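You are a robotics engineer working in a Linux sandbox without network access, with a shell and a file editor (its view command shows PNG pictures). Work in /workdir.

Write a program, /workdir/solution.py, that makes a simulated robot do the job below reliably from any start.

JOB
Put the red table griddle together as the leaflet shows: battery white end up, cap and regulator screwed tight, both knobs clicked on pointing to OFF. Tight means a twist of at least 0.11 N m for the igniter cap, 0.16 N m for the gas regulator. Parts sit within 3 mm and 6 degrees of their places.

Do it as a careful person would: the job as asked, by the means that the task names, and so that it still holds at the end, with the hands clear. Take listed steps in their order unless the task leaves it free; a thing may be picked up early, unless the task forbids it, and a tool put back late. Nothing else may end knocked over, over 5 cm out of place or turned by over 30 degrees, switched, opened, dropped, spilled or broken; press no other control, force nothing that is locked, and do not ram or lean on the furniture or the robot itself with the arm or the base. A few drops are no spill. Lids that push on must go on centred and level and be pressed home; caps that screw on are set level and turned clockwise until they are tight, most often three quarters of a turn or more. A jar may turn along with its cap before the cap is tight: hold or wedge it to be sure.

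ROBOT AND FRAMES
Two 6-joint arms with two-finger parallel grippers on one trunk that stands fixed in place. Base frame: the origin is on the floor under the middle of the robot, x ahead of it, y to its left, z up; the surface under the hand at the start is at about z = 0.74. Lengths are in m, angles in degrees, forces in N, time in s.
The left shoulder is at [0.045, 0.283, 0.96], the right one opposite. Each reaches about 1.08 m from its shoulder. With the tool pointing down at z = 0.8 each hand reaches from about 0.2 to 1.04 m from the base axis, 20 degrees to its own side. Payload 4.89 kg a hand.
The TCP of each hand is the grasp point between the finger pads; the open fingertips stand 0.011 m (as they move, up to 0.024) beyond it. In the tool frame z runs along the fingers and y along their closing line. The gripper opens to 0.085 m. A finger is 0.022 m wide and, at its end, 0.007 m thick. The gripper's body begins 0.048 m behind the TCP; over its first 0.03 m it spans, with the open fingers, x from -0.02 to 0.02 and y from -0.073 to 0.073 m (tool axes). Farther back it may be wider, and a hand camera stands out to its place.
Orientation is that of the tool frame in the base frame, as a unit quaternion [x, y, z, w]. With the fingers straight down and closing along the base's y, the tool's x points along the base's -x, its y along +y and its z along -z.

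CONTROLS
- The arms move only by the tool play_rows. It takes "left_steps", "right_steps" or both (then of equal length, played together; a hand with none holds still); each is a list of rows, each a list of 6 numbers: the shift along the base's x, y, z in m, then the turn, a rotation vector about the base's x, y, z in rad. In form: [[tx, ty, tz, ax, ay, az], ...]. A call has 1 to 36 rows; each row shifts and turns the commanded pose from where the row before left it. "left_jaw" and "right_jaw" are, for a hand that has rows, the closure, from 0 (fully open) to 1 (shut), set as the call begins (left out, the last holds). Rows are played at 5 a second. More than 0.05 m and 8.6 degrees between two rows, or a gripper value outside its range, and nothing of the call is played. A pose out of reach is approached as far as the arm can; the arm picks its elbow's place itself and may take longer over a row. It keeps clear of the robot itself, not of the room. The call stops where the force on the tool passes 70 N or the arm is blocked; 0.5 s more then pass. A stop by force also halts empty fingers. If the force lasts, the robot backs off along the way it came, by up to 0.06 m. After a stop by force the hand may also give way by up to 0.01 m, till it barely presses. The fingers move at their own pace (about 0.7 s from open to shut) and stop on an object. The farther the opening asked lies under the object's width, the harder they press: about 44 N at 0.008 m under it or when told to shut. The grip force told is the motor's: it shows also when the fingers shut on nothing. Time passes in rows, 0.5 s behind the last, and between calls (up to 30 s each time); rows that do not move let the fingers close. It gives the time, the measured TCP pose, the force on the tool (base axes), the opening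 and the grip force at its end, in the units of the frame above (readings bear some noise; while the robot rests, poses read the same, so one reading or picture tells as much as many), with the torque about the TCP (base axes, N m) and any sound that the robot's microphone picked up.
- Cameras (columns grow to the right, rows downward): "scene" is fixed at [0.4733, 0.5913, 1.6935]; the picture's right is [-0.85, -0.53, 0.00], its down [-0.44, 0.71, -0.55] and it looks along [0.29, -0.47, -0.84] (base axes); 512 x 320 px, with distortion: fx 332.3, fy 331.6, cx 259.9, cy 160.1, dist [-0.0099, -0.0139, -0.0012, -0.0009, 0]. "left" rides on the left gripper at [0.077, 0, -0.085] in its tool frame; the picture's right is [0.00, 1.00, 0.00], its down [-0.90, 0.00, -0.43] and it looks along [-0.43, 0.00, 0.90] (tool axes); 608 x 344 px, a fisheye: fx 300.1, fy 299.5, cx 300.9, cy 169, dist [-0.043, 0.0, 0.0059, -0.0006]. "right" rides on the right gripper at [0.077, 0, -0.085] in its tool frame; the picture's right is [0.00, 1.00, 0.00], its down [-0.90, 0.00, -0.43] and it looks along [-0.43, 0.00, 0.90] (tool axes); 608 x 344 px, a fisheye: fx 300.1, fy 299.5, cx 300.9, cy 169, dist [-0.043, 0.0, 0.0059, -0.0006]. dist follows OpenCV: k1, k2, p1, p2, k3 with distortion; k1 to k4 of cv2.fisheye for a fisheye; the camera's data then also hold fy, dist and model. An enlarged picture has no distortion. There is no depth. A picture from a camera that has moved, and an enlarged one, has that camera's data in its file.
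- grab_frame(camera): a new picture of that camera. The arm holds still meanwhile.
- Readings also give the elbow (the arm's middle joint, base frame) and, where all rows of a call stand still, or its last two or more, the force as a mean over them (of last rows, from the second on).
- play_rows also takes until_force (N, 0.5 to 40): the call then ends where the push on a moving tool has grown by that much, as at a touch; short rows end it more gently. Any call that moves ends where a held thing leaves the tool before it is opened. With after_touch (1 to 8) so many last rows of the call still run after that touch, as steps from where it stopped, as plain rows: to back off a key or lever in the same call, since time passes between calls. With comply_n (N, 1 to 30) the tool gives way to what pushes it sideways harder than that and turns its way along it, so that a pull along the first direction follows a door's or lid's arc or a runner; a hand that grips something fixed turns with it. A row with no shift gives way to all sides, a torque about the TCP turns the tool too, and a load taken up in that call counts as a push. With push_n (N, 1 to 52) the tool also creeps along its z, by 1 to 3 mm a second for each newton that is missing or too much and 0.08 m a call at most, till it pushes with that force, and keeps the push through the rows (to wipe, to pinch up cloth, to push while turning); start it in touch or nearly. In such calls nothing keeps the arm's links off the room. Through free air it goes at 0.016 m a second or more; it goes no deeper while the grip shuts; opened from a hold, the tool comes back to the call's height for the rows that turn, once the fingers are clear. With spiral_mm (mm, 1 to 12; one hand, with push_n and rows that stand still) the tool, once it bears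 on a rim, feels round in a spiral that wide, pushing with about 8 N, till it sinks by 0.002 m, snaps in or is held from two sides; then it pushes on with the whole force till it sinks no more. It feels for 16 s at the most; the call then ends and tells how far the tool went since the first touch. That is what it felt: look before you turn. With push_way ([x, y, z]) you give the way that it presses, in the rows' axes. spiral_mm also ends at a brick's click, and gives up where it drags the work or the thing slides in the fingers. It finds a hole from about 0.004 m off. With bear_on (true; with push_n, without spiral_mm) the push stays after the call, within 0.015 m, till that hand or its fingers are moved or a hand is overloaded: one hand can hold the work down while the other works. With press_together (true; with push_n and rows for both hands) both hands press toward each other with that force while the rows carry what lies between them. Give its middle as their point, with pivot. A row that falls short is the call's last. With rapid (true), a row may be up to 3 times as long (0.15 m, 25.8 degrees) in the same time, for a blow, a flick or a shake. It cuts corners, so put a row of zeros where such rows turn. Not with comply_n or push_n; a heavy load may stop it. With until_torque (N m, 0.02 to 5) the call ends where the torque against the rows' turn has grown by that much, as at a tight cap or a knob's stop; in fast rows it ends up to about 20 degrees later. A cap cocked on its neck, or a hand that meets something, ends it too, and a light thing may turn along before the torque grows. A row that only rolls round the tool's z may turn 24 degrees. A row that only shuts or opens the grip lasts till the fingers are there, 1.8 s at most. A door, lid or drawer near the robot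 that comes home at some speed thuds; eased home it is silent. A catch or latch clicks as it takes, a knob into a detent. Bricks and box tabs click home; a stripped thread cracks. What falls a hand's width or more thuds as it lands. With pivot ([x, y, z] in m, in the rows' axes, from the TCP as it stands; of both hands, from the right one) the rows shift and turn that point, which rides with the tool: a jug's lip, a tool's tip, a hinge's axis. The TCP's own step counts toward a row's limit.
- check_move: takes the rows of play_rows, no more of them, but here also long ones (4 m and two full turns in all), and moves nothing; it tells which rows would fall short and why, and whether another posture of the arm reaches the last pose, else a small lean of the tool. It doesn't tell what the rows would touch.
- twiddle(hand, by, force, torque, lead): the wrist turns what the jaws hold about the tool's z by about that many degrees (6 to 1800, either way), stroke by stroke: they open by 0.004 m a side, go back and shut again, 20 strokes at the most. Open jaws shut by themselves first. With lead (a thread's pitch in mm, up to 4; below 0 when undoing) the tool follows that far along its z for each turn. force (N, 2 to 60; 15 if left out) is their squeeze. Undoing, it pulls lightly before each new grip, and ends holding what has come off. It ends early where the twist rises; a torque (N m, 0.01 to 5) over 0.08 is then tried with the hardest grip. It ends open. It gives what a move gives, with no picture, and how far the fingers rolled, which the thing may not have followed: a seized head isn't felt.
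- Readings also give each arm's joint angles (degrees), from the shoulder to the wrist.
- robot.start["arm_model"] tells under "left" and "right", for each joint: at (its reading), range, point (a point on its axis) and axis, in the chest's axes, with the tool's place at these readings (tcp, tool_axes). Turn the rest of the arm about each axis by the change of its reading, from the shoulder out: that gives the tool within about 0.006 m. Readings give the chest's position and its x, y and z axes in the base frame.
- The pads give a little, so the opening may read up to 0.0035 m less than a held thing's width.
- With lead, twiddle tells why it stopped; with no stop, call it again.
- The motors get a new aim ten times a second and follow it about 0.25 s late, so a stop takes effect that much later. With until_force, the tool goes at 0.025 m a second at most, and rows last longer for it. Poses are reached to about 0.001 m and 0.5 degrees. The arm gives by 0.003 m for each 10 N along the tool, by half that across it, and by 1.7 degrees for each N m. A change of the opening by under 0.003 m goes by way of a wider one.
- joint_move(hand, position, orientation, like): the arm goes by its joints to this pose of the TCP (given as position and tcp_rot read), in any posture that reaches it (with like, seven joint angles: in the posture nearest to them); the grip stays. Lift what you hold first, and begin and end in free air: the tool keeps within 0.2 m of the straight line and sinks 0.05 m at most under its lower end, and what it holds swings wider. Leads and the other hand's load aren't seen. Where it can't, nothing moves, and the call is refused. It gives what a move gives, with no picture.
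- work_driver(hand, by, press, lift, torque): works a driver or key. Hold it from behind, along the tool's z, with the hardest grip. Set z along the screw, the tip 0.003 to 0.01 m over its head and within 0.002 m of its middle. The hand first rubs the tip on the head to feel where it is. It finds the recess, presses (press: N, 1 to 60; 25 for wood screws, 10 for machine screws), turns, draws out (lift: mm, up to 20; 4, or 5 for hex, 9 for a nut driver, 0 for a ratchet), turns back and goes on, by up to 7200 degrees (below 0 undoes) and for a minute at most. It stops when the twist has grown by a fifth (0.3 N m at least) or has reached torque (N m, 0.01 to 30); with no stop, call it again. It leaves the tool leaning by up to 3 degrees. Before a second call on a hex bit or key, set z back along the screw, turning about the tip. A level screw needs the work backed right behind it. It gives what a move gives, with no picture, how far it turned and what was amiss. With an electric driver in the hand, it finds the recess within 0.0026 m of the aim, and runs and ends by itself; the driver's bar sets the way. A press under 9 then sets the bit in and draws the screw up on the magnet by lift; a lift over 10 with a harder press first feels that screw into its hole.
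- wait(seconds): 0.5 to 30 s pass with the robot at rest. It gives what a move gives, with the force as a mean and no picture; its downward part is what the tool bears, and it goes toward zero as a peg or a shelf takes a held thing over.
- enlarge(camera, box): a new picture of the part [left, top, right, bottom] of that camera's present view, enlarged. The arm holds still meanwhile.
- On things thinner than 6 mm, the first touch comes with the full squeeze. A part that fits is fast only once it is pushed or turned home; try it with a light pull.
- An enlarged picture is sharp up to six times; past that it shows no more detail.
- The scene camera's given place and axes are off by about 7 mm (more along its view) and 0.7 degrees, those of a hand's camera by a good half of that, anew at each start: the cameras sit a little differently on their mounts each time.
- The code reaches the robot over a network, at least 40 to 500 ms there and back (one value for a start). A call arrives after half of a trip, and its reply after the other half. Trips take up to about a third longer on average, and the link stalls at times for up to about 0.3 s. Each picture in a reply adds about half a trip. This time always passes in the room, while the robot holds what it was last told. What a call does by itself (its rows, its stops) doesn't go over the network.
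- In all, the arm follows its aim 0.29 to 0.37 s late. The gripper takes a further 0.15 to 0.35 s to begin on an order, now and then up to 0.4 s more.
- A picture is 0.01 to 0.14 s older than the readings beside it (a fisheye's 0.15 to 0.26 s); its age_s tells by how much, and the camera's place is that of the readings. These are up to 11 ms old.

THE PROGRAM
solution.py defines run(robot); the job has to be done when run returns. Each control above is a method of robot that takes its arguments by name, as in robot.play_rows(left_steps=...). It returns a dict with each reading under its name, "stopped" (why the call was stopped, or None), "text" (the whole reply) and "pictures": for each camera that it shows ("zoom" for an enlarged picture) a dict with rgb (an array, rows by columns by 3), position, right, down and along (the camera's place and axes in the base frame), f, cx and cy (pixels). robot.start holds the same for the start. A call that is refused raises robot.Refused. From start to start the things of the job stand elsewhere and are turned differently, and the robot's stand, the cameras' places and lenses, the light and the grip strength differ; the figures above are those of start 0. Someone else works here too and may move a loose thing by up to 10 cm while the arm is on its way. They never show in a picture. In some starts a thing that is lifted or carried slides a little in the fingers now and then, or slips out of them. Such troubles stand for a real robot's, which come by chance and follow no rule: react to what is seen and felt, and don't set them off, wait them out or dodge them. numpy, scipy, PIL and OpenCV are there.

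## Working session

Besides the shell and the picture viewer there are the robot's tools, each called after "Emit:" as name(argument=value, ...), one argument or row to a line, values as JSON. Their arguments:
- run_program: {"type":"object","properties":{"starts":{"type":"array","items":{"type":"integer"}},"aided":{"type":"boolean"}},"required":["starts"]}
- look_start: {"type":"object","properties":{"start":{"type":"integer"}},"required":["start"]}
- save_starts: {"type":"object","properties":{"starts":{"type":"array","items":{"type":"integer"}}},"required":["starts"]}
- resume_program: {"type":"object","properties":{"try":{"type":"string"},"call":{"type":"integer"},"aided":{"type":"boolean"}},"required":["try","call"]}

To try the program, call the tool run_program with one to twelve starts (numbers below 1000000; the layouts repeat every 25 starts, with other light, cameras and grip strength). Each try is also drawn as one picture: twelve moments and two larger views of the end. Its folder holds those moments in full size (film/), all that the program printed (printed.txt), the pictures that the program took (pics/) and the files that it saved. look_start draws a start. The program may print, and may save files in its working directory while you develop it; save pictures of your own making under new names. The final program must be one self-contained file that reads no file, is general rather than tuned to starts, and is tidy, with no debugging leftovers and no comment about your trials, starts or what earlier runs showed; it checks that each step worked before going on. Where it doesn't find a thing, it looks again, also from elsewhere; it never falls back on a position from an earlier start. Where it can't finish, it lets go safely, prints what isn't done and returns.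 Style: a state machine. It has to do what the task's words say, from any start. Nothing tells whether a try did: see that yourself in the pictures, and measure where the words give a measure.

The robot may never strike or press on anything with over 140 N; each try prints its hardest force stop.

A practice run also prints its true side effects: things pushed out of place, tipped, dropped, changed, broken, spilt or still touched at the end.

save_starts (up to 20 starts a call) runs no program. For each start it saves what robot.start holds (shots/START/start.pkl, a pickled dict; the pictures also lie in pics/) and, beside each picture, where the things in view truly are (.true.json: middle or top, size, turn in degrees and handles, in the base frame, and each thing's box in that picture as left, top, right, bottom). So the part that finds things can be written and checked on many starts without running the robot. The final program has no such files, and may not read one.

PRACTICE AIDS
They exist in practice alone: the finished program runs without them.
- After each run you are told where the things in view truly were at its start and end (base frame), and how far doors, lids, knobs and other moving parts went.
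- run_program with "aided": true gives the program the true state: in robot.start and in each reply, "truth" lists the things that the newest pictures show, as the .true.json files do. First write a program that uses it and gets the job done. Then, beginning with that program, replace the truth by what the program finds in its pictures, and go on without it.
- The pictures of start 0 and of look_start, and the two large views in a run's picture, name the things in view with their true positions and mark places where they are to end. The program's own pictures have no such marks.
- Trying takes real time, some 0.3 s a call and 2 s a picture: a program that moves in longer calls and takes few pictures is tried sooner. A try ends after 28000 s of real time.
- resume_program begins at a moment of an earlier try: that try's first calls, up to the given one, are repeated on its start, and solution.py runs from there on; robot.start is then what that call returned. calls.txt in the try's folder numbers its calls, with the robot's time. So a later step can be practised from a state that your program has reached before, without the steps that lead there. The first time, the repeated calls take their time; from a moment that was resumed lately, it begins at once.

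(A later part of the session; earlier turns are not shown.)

View /workdir/pics/v.png

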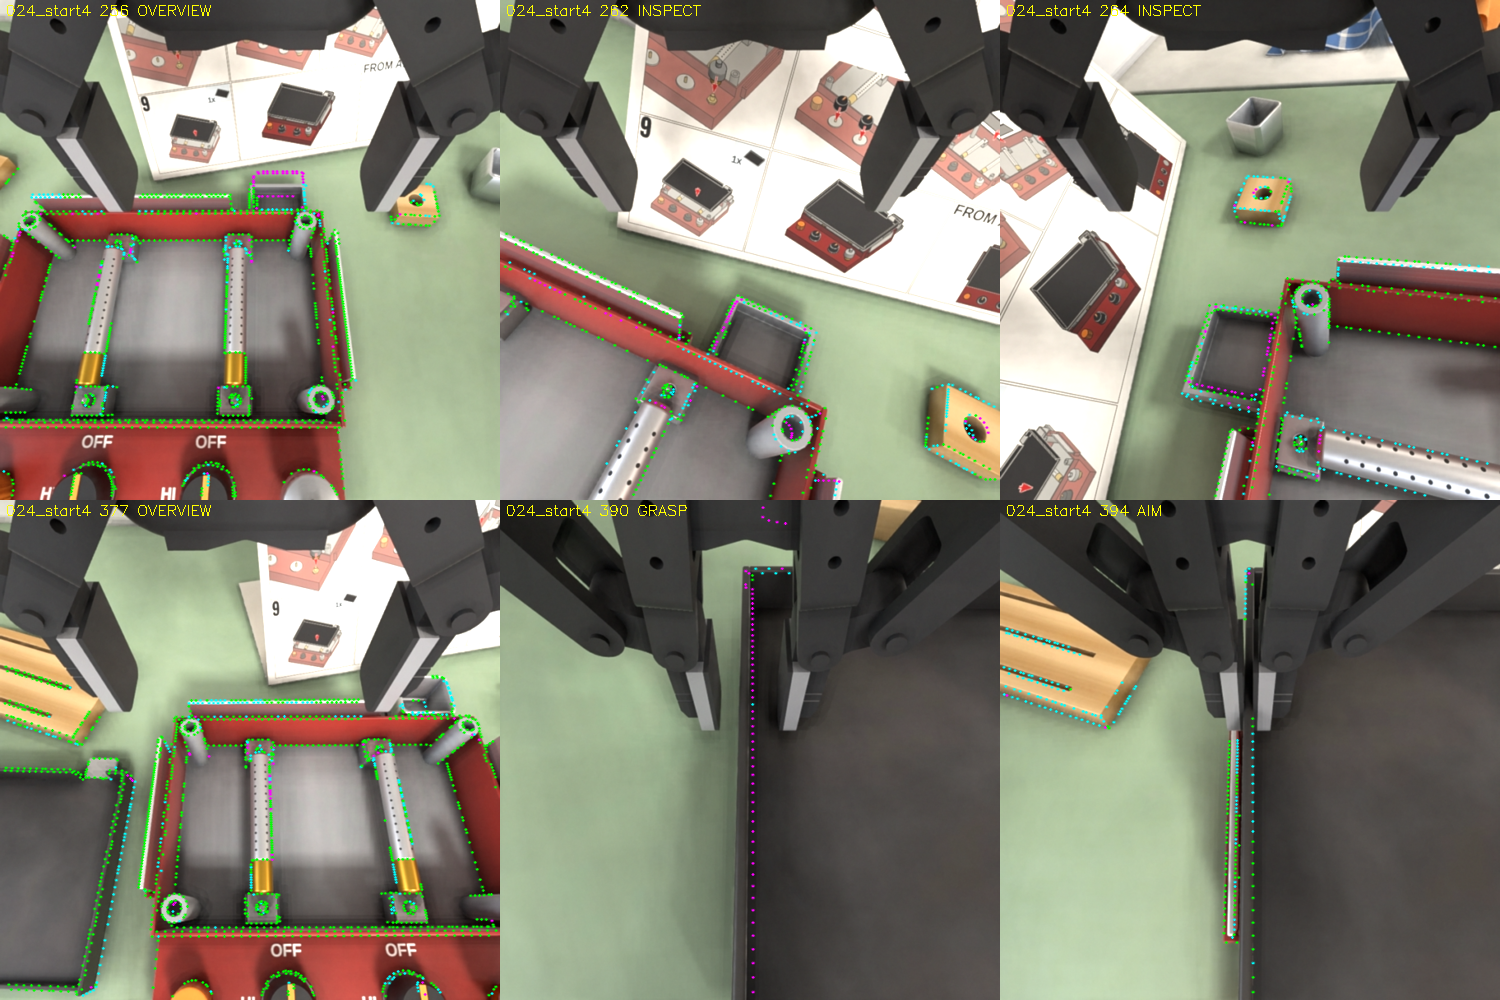

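```bash
cd /workdir; ls dev dev/src; wc dev/src/*
```

```text
dev:
ba.pkl
ba.py
ba2.pkl
ba2.py
ba3.pkl
ba3.py
base.py
bench.py
body.json
body.png
build.py
chk.py
col.pkl
col.py
d12.py
drops.pkl
drops.py
ed.py
exp.py
f_job_old.py
fit2.py
fitbody.py
fitparts.py
geo.py
leaf.png
lg.py
lib.py
m.png
m2.png
mont.py
mr.py
mv.py
mv_0.json
mv_1.json
mv_10.json
mv_11.json
mv_2.json
mv_3.json
mv_4.json
mv_5.json
mv_6.json
mv_7.json
mv_8.json
mv_9.json
mv_a.txt
mv_b.txt
o_bodyL_0.png
o_bodyL_1.png
o_bodyL_2.png
o_bodyL_3.png
o_bodyL_5.png
o_bodyL_6.png
o_bodyL_7.png
o_bodyL_8.png
o_bodyL_9.png
o_bodyR_0.png
o_bodyR_1.png
o_bodyR_2.png
o_bodyR_3.png
o_bodyR_5.png
o_bodyR_6.png
o_bodyR_8.png
ortho.py
seats.py
src
src_v1
src_v2
t1.py
t1.txt
t10.py
t11.py
t12.py
t13.py
t14.py
t15.py
t2.py
t3.py
t4.py
t4b.txt
t5.py
t6.py
t7.py
t7a.txt
t7b.txt
t8.py
t8a.txt
t8b.txt
t9.py
top.py
tri.py
vl.py
wrap.py
wrap_old.py
x1.py
x2.py

dev/src:
a_geometry.py
b_shapes.py
c_vision.py
d_hand.py
e_things.py
f_plans.py
g_job.py
   208   1031   8637 dev/src/a_geometry.py
   113    816   5780 dev/src/b_shapes.py
   383   2777  21889 dev/src/c_vision.py
   165    925   7560 dev/src/d_hand.py
   395   2676  21459 dev/src/e_things.py
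   167    995   8407 dev/src/f_plans.py
   555   2900  26947 dev/src/g_job.py
  1986  12120 100679 total
```

```bash
cd /workdir/dev; cat src/a_geometry.py src/b_shapes.py
```

```text
import copy
import enum
import itertools
import re
from dataclasses import dataclass, replace
from functools import cached_property, lru_cache, partial
from operator import attrgetter

import cv2
import numpy as np
from scipy.spatial import ConvexHull
from scipy.spatial.transform import Rotation

inv = np.linalg.inv
norm = np.linalg.norm


# ---------------------------------------------------------------- poses
# A pose is a 4 x 4 matrix. Lengths are in mm and angles in degrees throughout.

def motion(v):
    """The pose for a shift v[:3] and a rotation vector v[3:]."""
    pose = np.eye(4)
    pose[:3, :3] = cv2.Rodrigues(np.radians(np.array(v[3:], float)))[0]
    pose[:3, 3] = v[:3]
    return pose


def shift(x=0, y=0, z=0):
    return motion([x, y, z, 0, 0, 0])


def turn(x=0, y=0, z=0):
    return motion([0, 0, 0, x, y, z])


DOWN = turn(y=180)


def rotvec(pose):
    return np.degrees(cv2.Rodrigues(np.ascontiguousarray(pose[:3, :3]))[0].ravel())


def moved(pose, points):
    return np.asarray(points, float) @ pose[:3, :3].T + pose[:3, 3]


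def about(point, v):
    """The motion v taken about a point."""
    return shift(*point) @ motion(v) @ shift(*-np.asarray(point, float))


def unit(v):
    return v / (norm(v, axis=-1, keepdims=True) + 1e-12)


def angle(a, b):
    return float(np.degrees(np.arccos(np.clip(unit(a) @ unit(b), -1, 1))))


def grid(*axes):
    return np.array(list(itertools.product(*axes)), float)


def steps(reach, step):
    return np.arange(-reach, reach + step / 2, step)


def depth_in(polygon, points):
    """How far the points lie inside a convex polygon, seen from above."""
    inward = unit(np.roll(polygon, -1, 0) - polygon)[:, ::-1] * [-1, 1]
    return (points[:, :2] @ inward.T - (polygon * inward).sum(1)).min(1)


# ---------------------------------------------------------------- solids

TABLE, GREY, RED, ORANGE, BRASS, WOOD, BLUE, DARK, SHINY = range(9)


class Solid:
    """A convex solid between two polygons, maybe with bores that are open at the top."""

    def __init__(self, low, high, colour, smooth=False, creases=(True, True), bores=()):
        self.low, self.high, self.colour = low, high, colour
        self.smooth, self.creases, self.bores = smooth, creases, bores
        around = np.roll(low, -1, 0) - low
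        self.sides = unit(np.cross(around, high - low))
        self.up = unit(np.cross(around[0], around[1]))
        self.normals = np.vstack([self.sides, -self.up, self.up])
        self.levels = (self.normals * np.vstack([low, low[0], high[0]])).sum(1)
        corners = np.vstack([low, high])
        self.centre = corners.mean(0)
        self.radius = norm(corners - self.centre, axis=1).max()

    def placed(self, pose):
        return Solid(moved(pose, self.low), moved(pose, self.high), self.colour, self.smooth, self.creases,
                     [bore.placed(pose) for bore in self.bores])

    def edges(self, inside=False):
        """Each edge as its ends, the normals of its two faces, and whether it is a crease."""
        sides = -self.sides if inside else self.sides
        for i, side in enumerate(sides):
            yield self.low[i - 1], self.low[i], sides[i - 1], self.up if inside else -self.up, self.creases[0]
            yield self.high[i - 1], self.high[i], sides[i - 1], self.up, self.creases[1]
            yield self.low[i], self.high[i], sides[i - 1], side, not self.smooth
        for bore in self.bores:
            yield from bore.edges(True)

    def span(self, eye, rays, margin, faces=None):
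        rate = rays @ self.normals[:faces].T + 1e-12
        reach = (self.levels[:faces] - margin - self.normals[:faces] @ eye) / rate
        return np.where(rate < 0, reach, 0).max(1), np.where(rate > 0, reach, np.inf).min(1)

    def hit(self, eye, rays, margin):
        """How far each ray goes till it meets the solid, shrunk by margin."""
        enter, leave = self.span(eye, rays, margin)
        for bore in self.bores:
            first, last = bore.span(eye, rays, -margin, -1)
            enter = np.where((first <= enter) & (enter <= last), last, enter)
        return np.where(enter < leave, enter, np.inf)

    def distance(self, points):
        gap = (points @ self.normals.T - self.levels).max(1)
        for bore in self.bores:
            gap = np.maximum(gap, -(points @ bore.normals[:-1].T - bore.levels[:-1]).max(1))
        return gap


def box(x, y, z, colour=GREY, **more):
    (x0, x1), (y0, y1) = sorted(x), sorted(y)
    return Solid(*(np.array([[x0, y0, h], [x1, y0, h], [x1, y1, h], [x0, y1, h]], float) for h in z), colour, **more)


def tub(core, radius, z, colour=GREY, **more):
    """A tapering box with round corners; core holds the half sizes between the corners' centres."""
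    a = np.radians([quarter + part for quarter in range(0, 360, 90) for part in (0, 30, 60, 90)])
    centres = np.repeat([[1, 1], [-1, 1], [-1, -1], [1, -1]], 4, 0) * core
    rings = [np.c_[centres + r * np.c_[np.cos(a), np.sin(a)], np.full(16, h)] for r, h in zip(radius, z)]
    return Solid(*rings, colour, smooth=True, **more)


def rod(at, radius, z, colour=GREY, facets=32, frame=np.eye(4), **more):
    """A cylinder, or with two radii a cone, along the z of frame."""
    a = np.linspace(0, 2 * np.pi, facets, endpoint=False)
    rings = [moved(frame, np.c_[at[0] + r * np.cos(a), at[1] + r * np.sin(a), np.full(facets, h)])
             for r, h in zip(np.broadcast_to(radius, 2), z)]
    return Solid(*rings, colour, smooth=facets > 8, **more)


class Shape:
    """Solids that move as one, with points along their edges."""

    def __init__(self, solids, spacing=2.0, edges=()):
        self.solids, self.colours, rows = solids, [solid.colour for solid in solids], []
        for a, b, left, right, crease in itertools.chain(edges, *(solid.edges() for solid in solids)):
            count = int(np.ceil(norm(b - a) / spacing))
            along = (np.arange(count)[:, None] + 0.5) / count
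            rows.append(np.c_[a + along * (b - a), np.tile(np.r_[unit(b - a), left, right, crease], (count, 1))])
        self.points, self.tangents, self.left, self.right, crease = np.split(np.vstack(rows), [3, 6, 9, 12], 1)
        self.crease = crease[:, 0] > 0
        self.centre = (self.points.min(0) + self.points.max(0)) / 2
        self.radius = norm(self.points - self.centre, axis=1).max()
        self.hull = self.points[np.unique(np.round(self.points / 3), axis=0, return_index=True)[1]]

    @cached_property
    def corners(self):
        return self.hull[ConvexHull(self.hull).vertices]

    def lowest(self, poses):
        return (poses[..., 2, :3] @ self.corners.T).min(-1) + poses[..., 2, 3]

    def cast(self, pose, eye, rays, margin=0.0):
        """The length and the colour of each ray's first hit."""
        eye, rays = moved(inv(pose), eye), rays @ pose[:3, :3]
        depth, colour = np.full(len(rays), np.inf), np.full(len(rays), TABLE)
        for solid in self.solids:
            to = solid.centre - eye
            near = np.flatnonzero(to @ to - (rays @ to) ** 2 < (solid.radius + 3) ** 2)
            if len(near):
                hit = solid.hit(eye, rays[near], margin)
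                closer = hit < depth[near]
                depth[near[closer]], colour[near[closer]] = hit[closer], solid.colour
        return depth, colour

    def outline(self, pose, eye):
        """The edge points that can be seen from the eye, as indices."""
        to = moved(inv(pose), eye) - self.points
        left, right = (to * self.left).sum(1) > 0, (to * self.right).sum(1) > 0
        index = np.flatnonzero((left != right) | (left & self.crease))
        rays = moved(pose, self.points[index]) - eye
        return index[self.cast(pose, eye, unit(rays), 0.2)[0] > norm(rays, axis=1)]

    def distance(self, pose, points, within=30.0):
        """The gap between each point and the shape, as far as it is under within."""
        points, gaps = moved(inv(pose), points), np.full(len(points), float(within))
        close = np.flatnonzero(norm(points - self.centre, axis=1) < self.radius + within)
        for solid in self.solids:
            near = close[norm(points[close] - solid.centre, axis=1) < solid.radius + within]
            if len(near):
                gaps[near] = np.minimum(gaps[near], solid.distance(points[near]))
        return gaps


def clearance(a, pose_a, b, pose_b, within=30.0):
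    if norm(moved(pose_a, a.centre) - moved(pose_b, b.centre)) > a.radius + b.radius + within:
        return within
    return min(b.distance(pose_b, moved(pose_a, a.hull), within).min(),
               a.distance(pose_a, moved(pose_b, b.hull), within).min())


# ---------------------------------------------------------------- the things
# Each frame lies at the middle of the thing's foot. The body's x points to its back, its y to its left.

def body_shape():
    solids = [
        box((-90, 90), (-139.9, 139.9), (12, 69.6), RED, bores=[box((-87, 87), (-137, 137), (15, 69.6))]),
        box((-87, 87), (-137, 137), (14, 16.3)),
        box((-70, 70), (-110, 110), (0, 12), DARK),
        box((-169.4, -90), (-139.9, 139.9), (12, 46), RED),
        box((90, 101), (-59.6, 129.6), (30, 55.3), RED, bores=[box((93.5, 97.9), (-55.7, 125.7), (34, 55.3))]),
        box((90, 145.7), (-132.4, -71.8), (22, 37.6), bores=[box((93, 141.7), (-128.4, -75.8), (25, 37.6))]),
        rod((-133, 110), 9.9, (46, 58), DARK, bores=[rod((-133, 110), 7.4, (46, 58))]),
        rod((-133, -110), 11.4, (46, 49.8), BRASS, facets=6),
        rod((-133, -110), 4.85, (49.8, 61), BRASS, facets=16)]
    for side in (1, -1):
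        solids += [
            box((-64.6, 64.6), (139.9 * side, 151 * side), (30, 55.3), RED,
                bores=[box((-60.7, 60.7), (143.5 * side, 147.9 * side), (34, 55.3))]),
            rod((-133, 43 * side), 19.3, (46, 48)),
            rod((-133, 43 * side), 2.7, (48, 59.3), BRASS, facets=12)]
        for end, pin in ((-1, (4, 2.6)), (1, (2.2, 1.3))):
            post = (72 * end, 122 * side)
            solids += [
                rod(post, 9.1, (16, 82), bores=[rod(post, 4.8, (66, 82))]),
                box((60.8 * end, 83 * end), (46 * side, 74 * side), (16, 33.7)),
                rod((72 * end, 60 * side), pin, (33.7, 42.8), facets=12)]
    return Shape(solids, 3)


def guard_shape(length):
    return Shape([box((-1.5, 1.5), (-length / 2, length / 2), (0, 52), SHINY)])


def plate_shape():
    solids = [
        box((-90, 90), (-138, 138), (12, 17), DARK, creases=(True, False)),
        box((-90, -87), (-138, 138), (12, 23), DARK),
        box((87, 90), (-87, 138), (12, 38), DARK),
        box((87, 90), (-138, -117), (12, 38), DARK),
        box((89, 112), (-117, -87), (14, 17))]
    for side in (1, -1):
        solids.append(box((-90, 90), (135 * side, 138 * side), (12, 38), DARK))
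        solids += [rod((72 * end, 122 * side), 4, (0, 12), DARK, facets=12) for end in (1, -1)]
    return Shape(solids, 3)


ALONG_X = shift(z=9) @ turn(y=90)
BURNER_SHAPE = Shape([
    rod((0, 0), 9, (-36, 62), frame=ALONG_X),
    rod((0, 0), 9, (-62, -36), BRASS, frame=ALONG_X),
    box((-83, -61), (-12, 12), (0, 3), bores=[rod((-72, 0), 5, (0, 3))]),
    box((61, 83), (-12, 12), (0, 3), bores=[rod((72, 0), 3.5, (0, 3))])])
BATTERY_SHAPE = Shape([rod((0, 0), 7, (0, 35.5), BLUE), rod((0, 0), 7, (35.5, 48.5)), rod((0, 0), 2.6, (48.5, 50))])
HOLDER_SHAPE = Shape([box((-22, 22), (-22, 22), (0, 20), WOOD, bores=[rod((0, 0), 8.4, (6, 20))])])
CAP_SHAPE = Shape([
    rod((0, 0), 14, (-19.1, 0), ORANGE, frame=DOWN, creases=(False, True), bores=[rod((0, 0), 10.6, (-17, 0), frame=DOWN)]),
    rod((0, 0), 10.5, (15, 17), DARK, creases=(False, False)),
    rod((0, 0), (13.7, 13.2), (18.7, 20), ORANGE, creases=(False, False))])
REGULATOR_SHAPE = Shape([
    rod((0, 0), 11.5, (0, 17), BRASS),
    rod((0, 0), 18, (17, 35.3), creases=(True, False)),
    rod((0, 0), (17.6, 6), (35, 39.4), creases=(False, False)),
    rod((0, 0), 6, (39, 50), creases=(False, True))])
KNOB_SHAPE = Shape([
    rod((0, 0), 17.8, (0, 14), DARK, creases=(True, False)),
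    rod((0, 0), (17.5, 15), (13.7, 20), DARK, creases=(False, False)),
    box((1, 15.5), (-2, 2), (19.5, 20.5), ORANGE)])
CUP_SHAPE = Shape([tub((16, 19), (5.3, 7), (0.8, 39.7), SHINY, bores=[tub((16, 19), (3, 4.7), (2.6, 39.7))])])
BLOCK_SHAPE = Shape([box((-55, 55), (-100, 100), (0, 20), WOOD, bores=[
    box((x - 2.3, x + 2.3), (-half, half), (6, 20)) for x, half in ((-40, 61), (0, 61), (40, 91))])], 3)


# ---------------------------------------------------------------- the hand

CAMERA = shift(77, 0, -85) @ turn(y=-25.5) @ turn(z=90)


def fingertip(opening):
    """How far the fingertips stand beyond the TCP."""
    return 24 - 57.15 + np.sqrt(57.15 ** 2 - (opening / 2 - 5.6) ** 2) + opening / 200


def pads_shape(opening):
    """The sharp edges of the two pads, as the hand's camera sees them."""
    end, facing, edges = fingertip(opening) - 3.87, np.array([1.0, 0, -1]), []
    top, low = end - 34, end - 3.5
    for side in (1, -1):
        face, inner, outer = (side * (opening / 2 + y) for y in (0.02, 1.53, 6.65))
        for a, b in (((11, inner, top), (11, inner, low)), ((11, outer, top), (11, outer, low)),
                     ((11, inner, top), (11, outer, top)), ((11, face, end), (11, outer, end)),
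                     ((-10.8, face, top), (-10.8, face, low)), ((10, face, top), (-10, face, top)),
                     ((-10.8, face, top), (-10.8, face + 3.5 * side, top))):
            edges.append((np.array(a), np.array(b), facing, facing, True))
    return Shape([], 0.5, edges)


@lru_cache(maxsize=32)
def hand_shape(opening, whole=True):
    """The hand with its camera, or only the fingers."""
    tip, half, solids = fingertip(opening), opening / 2, []
    for side in (1, -1):
        elbow = 61 + half / 6
        rings = [box((-19.5, 19.5), (side * inner, side * outer), (z, z)).low for inner, outer, z in (
            (7, elbow, tip - 92), (half + 2, half + 32, tip - 49), (half + 2, half + 14, tip - 38))]
        solids += [
            box((-11, 11), (side * half, side * (half + 7)), (tip - 38, tip)),
            box((-8, 8), (side * (half + 7), side * (half + 13)), (tip - 38, tip - 8)),
            Solid(rings[0], rings[1], DARK), Solid(rings[1], rings[2], DARK)]
    if whole:
        solids += [rod((0, 0), 42, (-200, -64), facets=8), box((30, 100), (-22, 22), (-125, -78))]
    return Shape(solids, 4)
```

```bash
cd /workdir/dev; cat src/c_vision.py
```

```text
# ---------------------------------------------------------------- pictures

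TABLE_TOP = 740.2
RANDOM = np.random.default_rng(0)
SURE, LIKELY, FAINT = 0.85, 0.62, 0.5       # merits of a find
# How far a pose may be off along and about x, y and z. A search leaves alone what is under 1.
RESTING = np.array([3, 3, 0.4, 0.1, 0.1, 6])
RIDING = np.array([2, 2, 0.9, 2, 2, 0.9])
PINCHED = np.array([2, 0.2, 2, 0.9, 4, 0.9])
TUMBLED = np.array([3, 3, 3, 6, 6, 6])
# Red over green and blue over green, as logarithms against the table's, for each colour but DARK.
HUES = np.float32([[0, 0], [0.12, 0.17], [0.9, 0.07], [0.62, -0.6], [0.36, -0.8], [0.3, -0.15], [-0.35, 0.58]])
# How well the colour seen (column) speaks for the colour due (row).
ALIKE = np.array([
    [1.0, 0.0, 0.0, 0.0, 0.0, 0.0, 0.0, 0.0],
    [0.0, 1.0, 0.0, 0.0, 0.0, 0.2, 0.0, 0.5],
    [0.0, 0.0, 1.0, 0.0, 0.0, 0.0, 0.0, 0.5],
    [0.0, 0.0, 0.4, 1.0, 0.3, 0.7, 0.0, 0.0],
    [0.0, 0.0, 0.0, 0.6, 1.0, 0.5, 0.0, 0.0],
    [0.0, 0.0, 0.0, 0.0, 0.0, 1.0, 0.0, 0.0],
    [0.0, 0.0, 0.0, 0.0, 0.0, 0.0, 1.0, 0.0],
    [0.0, 0.3, 0.0, 0.0, 0.0, 0.0, 0.0, 1.0],
    [0.3, 1.0, 0.3, 0.0, 0.0, 0.6, 0.0, 0.9]])
# Points spread evenly through the unit cube.
SCATTER = np.arange(1, 5001)[:, None] * 1.2207440846 ** -np.arange(1, 4) % 1


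@lru_cache(maxsize=8192)
def sketch(shape, x, y, z, scale):
    """Points on a shape, round it, on its edges and a little along these, as seen from one side; with their colours."""
    eye, band = shape.centre + unit(np.array([x, y, z])) * np.exp(scale / 2.5), 4 + shape.radius / 12
    count, home = 240 if shape.radius > 100 else 80, np.eye(4)
    low, high = shape.points.min(0) - band, shape.points.max(0) + band
    rays = unit(low + (high - low) * SCATTER[:14 * count] - eye)
    depth, colour = shape.cast(home, eye, rays)
    depth = np.where(np.isfinite(depth), depth, shape.cast(home, eye, rays, -band)[0] + band)
    weight, edges = np.bincount(colour)[colour] ** -0.6 * np.isfinite(depth), shape.outline(home, eye)
    shares = (np.arange(count) + 0.5) / count
    picks = np.concatenate([np.searchsorted(total, shares * total[-1]) for total in
                            (np.cumsum(weight * (colour != TABLE)), np.cumsum(weight * (colour == TABLE)))])
    edges = edges[(shares * len(edges)).astype(int)] if len(edges) else np.zeros(count, int)
    points = np.vstack([eye + rays[picks] * np.minimum(depth[picks, None], 999),
                        shape.points[edges], shape.points[edges] + shape.tangents[edges]])
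    return np.float32(points).reshape(4, count, 3), colour[picks[:count]]


class View:
    """A picture from a hand's camera. mount is that camera's pose on the tool, tint the table's hue in it."""

    def __init__(self, picture, mount, tint=None):
        given = np.eye(4)
        u, _, vt = np.linalg.svd(np.c_[picture['right'], picture['down'], picture['along']])
        given[:3, :3], given[:3, 3] = u @ vt, np.array(picture['position']) * 1000
        self.tool = given @ inv(CAMERA)
        self.camera = self.tool @ mount
        self.eye = self.camera[:3, 3]
        self.focal, self.middle = float(picture['f']), np.float32([picture['cx'], picture['cy']])
        self.hiders = []
        self.rgb = cv2.GaussianBlur(picture['rgb'].astype(np.float32), (0, 0), 0.6)
        self.size = np.array(self.rgb.shape[1::-1])
        self.contrast = np.sqrt(self.rgb + 4) @ np.float32([[6, 22, 11], [6, -22, 11], [6, 0, -22]])
        self.tint, self.labels = self.colours(tint)
        self.edges = self.find_edges()
        self.uncovered = np.zeros_like(self.labels)

    def colours(self, tint):
        """The table's hue, found here if not given, and each pixel's colour."""
        logs = np.log(self.rgb + 8)
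        hue, light = logs[..., ::2] - logs[..., 1:2], logs.mean(2)
        if tint is None:
            green = -hue.sum(2)
            low, high = np.percentile(green, [86, 94])
            tint = np.median(hue[(green >= low) & (green <= high)], 0)
        labels = (((hue - tint)[..., None, :] - HUES) ** 2).sum(3).argmin(2)
        table = np.r_[light[labels == TABLE], light[labels == RED] + 0.5, light.mean()]
        labels[np.median(table) - light > np.array([9, 0.55, 1, 1, 9, 9, 9])[labels]] = DARK
        return tint, np.uint8(labels)

    def find_edges(self):
        """For each of eight directions, the pixels on an edge that runs that way."""
        smooth = cv2.GaussianBlur(self.contrast, (0, 0), 1.3)
        slope = cv2.Sobel(smooth, -1, 1, 0) + 1j * cv2.Sobel(smooth, -1, 0, 1)
        slope = np.sqrt((slope ** 2).sum(2)) * 10
        edges = cv2.Canny(np.int16(slope.real), np.int16(slope.imag), 90, 150, L2gradient=True) > 0
        return np.array([edges & (np.abs(np.cos(np.angle(slope) - way)) < 0.36) for way in np.arange(8) * np.pi / 8])

    @cached_property
    def to_edge(self):
        return np.dstack([cv2.distanceTransform(np.uint8(~edges), cv2.DIST_L2, 3) for edges in self.edges])

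    def for_hunting(self, on_table):
        """The same view without the known shapes' edges and without what lies off the table."""
        view, known = copy.copy(self), np.zeros(self.edges.shape, np.uint8)
        for shape, pose, _ in self.hiders:
            _, pixels, normals = self.edge_points(shape, pose)
            along = 5 * normals[:, ::-1] * [1, -1]
            for way, mask in enumerate(known):
                near = np.abs(normals @ [np.cos(way * np.pi / 8), np.sin(way * np.pi / 8)]) < 0.6
                cv2.polylines(mask, np.int32(np.stack([pixels - along, pixels + along], 1)[near]), False, 1, 7)
        view.edges = self.edges & (known == 0)
        vars(view).pop('to_edge', None)
        view.uncovered = cv2.dilate((self.edges & known).max(0), np.ones((7, 7)))
        (free, odd), rays = self.backdrop, self.rays(self.lattice())
        ground = self.eye + rays * ((TABLE_TOP - self.eye[2]) / np.minimum(rays[:, 2], -0.01))[:, None]
        view.backdrop = np.where((free < np.inf) | (self.as_picture(on_table(ground)) > 0), free, 0), odd
        return view

    def among(self, hiders):
        """The same view with more known shapes in it, each as (shape, pose, margin)."""
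        view = copy.copy(self)
        view.hiders = self.hiders + hiders
        vars(view).pop('backdrop', None)
        return view

    def project(self, points):
        return self.pixels(moved(inv(self.camera), points))

    def pixels(self, local):
        return self.middle + self.focal * local[..., :2] / np.maximum(local[..., 2:], 1)

    def rays(self, pixels):
        return unit(np.c_[(pixels - self.middle) / self.focal, np.ones(len(pixels))]) @ self.camera[:3, :3].T

    def cast(self, rays):
        """How far the sight is free of known shapes along each ray, and the colour that is due there."""
        free, due = np.full(len(rays), np.inf), np.full(len(rays), TABLE)
        for shape, pose, margin in self.hiders:
            depth, colour = shape.cast(pose, self.eye, rays, -margin)
            due = np.where(depth + 2 * margin < free, colour, due)
            free = np.minimum(free, depth + 2 * margin)
        return free, due

    def lattice(self):
        return grid(*(np.arange(2, size, 4) for size in self.size))

    def as_picture(self, values):
        """A picture from one value for each pixel of the lattice."""
        coarse = np.float32(values).reshape(len(range(2, self.size[0], 4)), -1).T
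        return cv2.resize(coarse, tuple(self.size), interpolation=cv2.INTER_NEAREST)

    @cached_property
    def backdrop(self):
        """Two pictures: how far the sight is free, and how little the known shapes explain the colour seen."""
        free, due = map(self.as_picture, self.cast(self.rays(self.lattice())))
        return np.pad(free[1:-1, 1:-1], 1), np.float32(1 - ALIKE[due.astype(int), self.labels])

    def sees(self, points):
        pixels, rays = self.project(points), points - self.eye
        return ((pixels > 4) & (pixels < self.size - 5)).all(1) & (self.cast(unit(rays))[0] > norm(rays, axis=1))

    @staticmethod
    def sample(image, pixels):
        lots = np.array_split(np.clip(pixels, -10, 2000).astype(np.float32), len(pixels) // 30000 + 1)
        return np.concatenate([cv2.remap(image, lot, None, cv2.INTER_LINEAR, borderMode=cv2.BORDER_REPLICATE)
                               for lot in lots])

    def ground(self, wanted):
        """Where the rays of some of the wanted pixels meet a known shape or the table's plane."""
        rows, columns = np.nonzero(wanted[::4, ::4])
        rays = self.rays(4.0 * np.c_[columns, rows])
        depth = np.minimum(self.backdrop[0][4 * rows, 4 * columns], (TABLE_TOP - self.eye[2]) / rays[:, 2])
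        points = self.eye + rays * depth[:, None]
        return points[(rays[:, 2] < -0.45) & (points[:, 2] < TABLE_TOP + 100)]

    def bare_points(self, table):
        """Places where no known shape is in the way and the table is seen, or is not seen."""
        wanted = ((self.labels == TABLE) == table) & (self.backdrop[0] == np.inf)
        return self.ground(cv2.erode(np.uint8(wanted), np.ones((9, 9))))

    def odd_points(self, shape):
        """Places that show a colour of the shape where no known shape explains it, or beside an edge."""
        odd = cv2.erode(np.uint8(self.backdrop[1] > 0.45), np.ones((5, 5))) | (self.to_edge.min(2) < 1.2)
        return self.ground(odd & (ALIKE[shape.colours].max(0) > 0.8)[self.labels])

    def tally(self, shape, poses, slack):
        """For each pose, the shares that agree and that are seen: of the shape's colours, its ground and its edges."""
        poses = np.float32(inv(self.camera) @ poses)
        eyes = -(poses[:, None, :3, 3] @ poses[:, :3, :3])[:, 0] - shape.centre
        sides = np.round(np.c_[5 * unit(eyes), 2.5 * np.log(np.maximum(norm(eyes, axis=1), shape.radius + 50))])
        _, first, side = np.unique(sides @ [1, 16, 256, 4096], return_index=True, return_inverse=True)
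        points, colours = (np.array(lot)[side] for lot in zip(*(sketch(shape, *key) for key in sides[first])))
        points = points @ poses[:, None, :3, :3].swapaxes(2, 3) + poses[:, None, None, :3, 3]
        pixels, depth = self.pixels(points), np.sqrt(np.einsum('...i,...i', points[:, :3], points[:, :3]))
        at = np.clip(pixels[:, :3] + 0.5, 0, self.size - 1).astype(np.int32) @ np.int32([1, self.size[0]])
        (free, odd), labels = self.backdrop, self.labels.take(at[:, :2])
        along = pixels[:, 3] - pixels[:, 2]
        way = np.round(np.arctan2(along[..., 1], along[..., 0]) * 8 / np.pi).astype(np.int32) % 8
        miss = self.to_edge.take(8 * at[:, 2] + way) / (1.5 + slack * self.focal / depth[:, 2])
        blame = 0.5 + 0.4 * (ALIKE[shape.colours].max(0) == 1)
        alike = ALIKE[colours, labels[:, 0]] * (0.8 + 0.2 * odd.take(at[:, 0])) - 2.0 * self.uncovered.take(at[:, 0])
        agreed = np.stack([alike, 1 - blame[labels[:, 1]] * odd.take(at[:, 1]), 1 / (1 + miss ** 2)], 1)
        seen = free.take(at) > depth - 3 - slack
        return np.array([(agreed * seen).mean(2), seen.mean(2)])

    def edge_points(self, shape, pose):
        """The shape's edge points in view: their places, their pixels and the edges' normals there."""
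        index = shape.outline(pose, self.eye)
        points, tangents = moved(pose, shape.points[index]), shape.tangents[index] @ pose[:3, :3].T
        pixels = self.project(points)
        keep = np.flatnonzero(self.sees(points) & (np.abs((unit(points - self.eye) * tangents).sum(1)) < 0.96))
        keep = keep[np.unique(np.round(pixels[keep] / 3) @ [1, 1000], return_index=True)[1]]
        along = unit(self.project(points[keep] + 0.1 * tangents[keep]) - pixels[keep])
        return points[keep], pixels[keep], along[:, ::-1] * [1, -1]

    def edge_profiles(self, pixels, normals, reach):
        """The strength of an edge at each half pixel along the normals, up to reach either way."""
        line = pixels[:, None] + steps(reach + 3, 0.5)[:, None] * normals[:, None]
        beside = 1.3 * (normals[:, ::-1] * [1, -1])[:, None]
        profile = sum(self.sample(self.contrast, line + k * beside) for k in (-1, 0, 1)) / 3
        slope = cv2.filter2D(profile, -1, np.float32([[-0.06, -0.22, -0.38, 0, 0.38, 0.22, 0.06]]))
        return norm(slope, axis=2)[:, 6:-6]

    def nearest_edges(self, pixels, normals, reach):
        """The offset and the strength of the edge that best fits each point."""
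        strength, offsets = self.edge_profiles(pixels, normals, reach + 0.5), steps(reach, 0.5)
        before, here, after = strength[:, :-2], strength[:, 1:-1], strength[:, 2:]
        merit = ((here >= before) & (here > after)) * np.sqrt(here) * np.exp(-(offsets / reach) ** 2)
        best = np.arange(len(pixels)), merit.argmax(1)
        curve = np.minimum(before[best] - 2 * here[best] + after[best], -1e-6)
        between = np.clip(0.25 * (before[best] - after[best]) / curve, -0.5, 0.5)
        return offsets[best[1]] + between, here[best] * (merit[best] > 0)


def fit(shape, pose, views, spread, frame, reaches=(6, 4, 3, 2, 2)):
    """Draws a pose onto the edges in the views; gives it with the share of edge points that then lie on an edge.

    spread tells how far the pose may be off, as a motion in frame.
    """
    prior, spread, support = pose, np.array(spread, float), 0.0
    nudges = [frame @ motion(0.01 * axis) @ inv(frame) for axis in np.eye(6)]
    for reach in reaches:
        rows = [np.zeros((0, 8))]
        for view in views:
            points, pixels, normals = view.edge_points(shape, pose)
            if len(points):
                nudged = view.project(np.array([moved(nudge, points) for nudge in nudges]))
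                rows.append(np.c_[((nudged - pixels) * normals).sum(2).T / 0.01,
                                  np.transpose(view.nearest_edges(pixels, normals, reach))])
        rows = np.vstack(rows)
        if len(rows) < 8:
            return pose, 0.0
        rates, misses, weights = rows[:, :6], rows[:, 6], np.clip(rows[:, 7] / 8 - 0.2, 0, 1)
        off = inv(frame) @ pose @ inv(prior) @ frame
        step = np.zeros(6)
        for scale in reach * np.array([1, 0.6, 0.4, 0.3, 0.3]):
            trust = weights / (1 + ((misses - rates @ step) / scale) ** 2) ** 2 / (4 * reach)
            step = np.linalg.solve(rates.T @ (rates * trust[:, None]) + np.diag(spread ** -2),
                                   rates.T @ (trust * misses) - np.r_[off[:3, 3], rotvec(off)] / spread ** 2)
        pose = frame @ motion(step) @ inv(frame) @ pose
        support = float(np.mean((np.abs(misses - rates @ step) < 1.5) & (weights > 0.1)))
    return pose, support


def jiggled(shape, poses, size, spread, axes):
    """The poses, each moved at random by about size, in the directions about the axes that spread leaves free."""
    arms = np.sqrt(((shape.corners - shape.centre) ** 2 @ (1 - np.eye(3))).max(0))
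    moves = RANDOM.normal(0, size, (len(poses), 2, 3)) * (RANDOM.random((len(poses), 2, 3)) < 0.6)
    moves[:, 1] = (poses[:, :3, :3] @ (1.3 * moves[:, 1] / arms)[..., None])[..., 0]
    moves = (moves @ axes * (spread >= 1).reshape(2, 3)) @ axes.T
    middles = poses[:, :3, :3] @ shape.centre + poses[:, :3, 3] + moves[:, 0]
    poses = centred(shape, Rotation.from_rotvec(moves[:, 1]).as_matrix() @ poses[:, :3, :3], middles)
    poses[:, 2, 3] += np.maximum(TABLE_TOP - 1.5 - shape.lowest(poses), 0)
    return poses


def centred(shape, turns, middles):
    poses = np.tile(np.eye(4), (len(turns), 1, 1))
    poses[:, :3, :3], poses[:, :3, 3] = turns, middles - turns @ shape.centre
    return poses


def distinct(shape, poses, worth, count, apart):
    """The best poses that differ from each other."""
    marks = (poses[:, :3, :3] @ np.c_[shape.centre, shape.centre[:, None] + np.diag(np.ptp(shape.hull, axis=0)) / 2]
             + poses[:, :3, 3:]).reshape(len(poses), -1)
    order, kept = np.argsort(-worth)[:3000], []
    while len(order) and len(kept) < count:
        kept.append(order[0])
        order = order[norm(marks[order] - marks[order[0]], axis=1) > 2 * apart]
    return poses[kept]


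class Match:
    """Matches a shape with views. spread tells how far a pose may be off, along and about the axes."""

    def __init__(self, shape, views, spread, axes=np.eye(3)):
        self.shape, self.views, self.spread, self.axes = shape, views, spread, axes
        self.due = (0.5 if shape.radius < 60 else 0.25) * (1 + 0.4 * len(views))    # the share that has to be seen

    def tally(self, poses, slack):
        return np.concatenate([sum(view.tally(self.shape, lot, slack) for view in self.views)
                               for lot in np.array_split(poses, len(poses) // 1000 + 1)], 1)

    def shares(self, poses, slack):
        """What agrees, of what is seen. Too little seen counts against a pose."""
        agreed, seen = self.tally(poses, slack)
        return np.maximum(agreed, 0) / np.maximum(seen, self.due)

    def merits(self, poses, slack):
        return (self.shares(poses, slack) ** [0.5, 0.25, 0.5]).prod(1)

    def judge(self, pose):
        """Fits a pose and gives its merit, from 0 to 1, with it."""
        frame = shift(*moved(pose, self.shape.centre))
        frame[:3, :3] = self.axes
        pose, support = fit(self.shape, pose, self.views, self.spread, frame)
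        colours, ground, edges = self.shares(pose[None], 0)[0]
        return np.sqrt(colours * np.sqrt(ground) * min(support, 1.7 * edges)), pose

    def search(self, seeds, size, count, allowed=lambda poses: 1):
        """Lets the best count of the seed poses climb to what the views show, in steps of about size at first."""
        poses, worth = seeds, self.merits(seeds, size / 2) * allowed(seeds)
        for step, count in zip(np.geomspace(size, 0.7, 9), np.geomspace(count, 2 + count / 20, 9).round()):
            poses = distinct(self.shape, poses, worth, count, max(step, 3))
            for _ in range(3 if self.spread is TUMBLED else 1):
                tried = jiggled(self.shape, np.repeat(poses, 40, 0), step, self.spread, self.axes)
                tried[::40] = poses
                worth = (self.merits(tried, step / 2) * allowed(tried)).reshape(-1, 40)
                poses, worth = tried[worth.argmax(1) + 40 * np.arange(len(poses))], worth.max(1)
        return [self.judge(pose) for pose in poses]

    def near(self, pose, enough, moves=(np.eye(4),)):
        """The best find close to a pose, or to where one of the likely moves takes it; it strays only for a clear gain."""
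        self.due = np.clip(0.85 * self.tally(pose[None], 0)[1, 0], self.due / 5, self.due)
        poses = pose @ np.array(moves)
        strays = norm((poses - pose)[:, :3] @ np.c_[self.shape.corners, np.ones(len(self.shape.corners))].T, axis=1).max(1)
        size, here = max(3, self.shape.radius / 25), self.judge(poses[(self.merits(poses, 1) - 0.008 * strays).argmax()])
        if here[0] >= enough:
            return here
        seeds = jiggled(self.shape, np.repeat(pose[None], 600, 0), 2 * size, self.spread, self.axes)
        there = best_of(self.search(seeds, size, 8))
        return there if there[0] > here[0] + 0.1 else here


def best_of(finds):
    return max(finds, key=lambda find: find[0], default=(0.0, None))


def aligned_by_end(view, shape, pose):
    """The pose of a sheet seen edge-on, shifted along its y to where the even light on its upper edge ends."""
    eye, (_, half, height), offsets = moved(inv(pose), view.eye), shape.points.max(0), steps(10, 0.1)
    outward = np.sign(eye[1])
    strip = grid(steps(1, 0.5), outward * (half + offsets), [height * (eye[2] > height / 2)]).reshape(5, -1, 3)
    light = view.sample(view.rgb.mean(2), view.project(moved(pose, strip))).mean(0)
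    fall = light[:-6] - light[6:]
    ends = np.flatnonzero((fall[:-1] > 10) & (fall[:-1] > fall[1:]))
    if abs(eye[0]) > 20 or not len(ends) or not view.sees(moved(pose, strip[2, :ends[0] + 6])).all():
        return pose
    return pose @ shift(y=outward * offsets[ends[0] + 4])


def pointer_turn(view, pose):
    """How far a knob's pointer is turned from where the knob's pose has it; None if it is not seen."""
    points = grid(steps(14, 0.25), steps(14, 0.25), [20.5])
    points = points[(norm(points[:, :2], axis=1) < 13.5) & view.sees(moved(pose, points))]
    if len(points) < 4000:
        return None
    warmth = view.sample(view.contrast, view.project(moved(pose, points))[:, None])[:, 0, 2]
    low, high = np.percentile(warmth, [50, 97])
    mark = points[warmth > (low + high) / 2, :2]
    sizes, axes = np.linalg.eigh(np.cov(mark.T))
    way = axes[:, 1] * np.sign(axes[:, 1] @ mark.mean(0))
    return float(np.degrees(np.arctan2(way[1], way[0]))) if 5 * sizes[0] < sizes[1] < 25 else None


def camera_mount(picture, opening):
    """The camera's pose on the tool, from the pads' light side faces; None if they are not made out."""
    view, pads = View(picture, CAMERA), pads_shape(opening)
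    tip, marks = fingertip(opening), []
    for side in (1, -1):
        marks += [(11, side * (opening / 2 + y), tip - z, sign) for z in range(12, 36, 4)
                  for y, sign in ((0.6, -1), (2.5, 1), (5.7, 1), (7.6, -1))]
        marks += [(11, side * (opening / 2 + y), tip - z, sign) for y in (2.5, 3.5, 4.5, 5.5)
                  for z, sign in ((39.2, -1), (36.5, 1))]
    marks = np.array(marks)
    offsets = grid(steps(15, 0.75), steps(15, 0.75), steps(18, 1.5)) @ view.camera[:3, :3].T
    light = view.sample(cv2.GaussianBlur(view.contrast.sum(2), (0, 0), 1.5),
                        view.project(moved(view.tool, marks[:, :3]) + offsets[:, None]))
    pose = shift(*offsets[(light @ marks[:, 3]).argmax()]) @ view.tool
    pose, support = fit(pads, pose, [view], [10, 10, 10, 1, 1, 1], shift(*moved(pose, pads.centre)), (4, 4, 3, 2, 2))
    return inv(pose) @ view.camera if support > 0.7 else None
```

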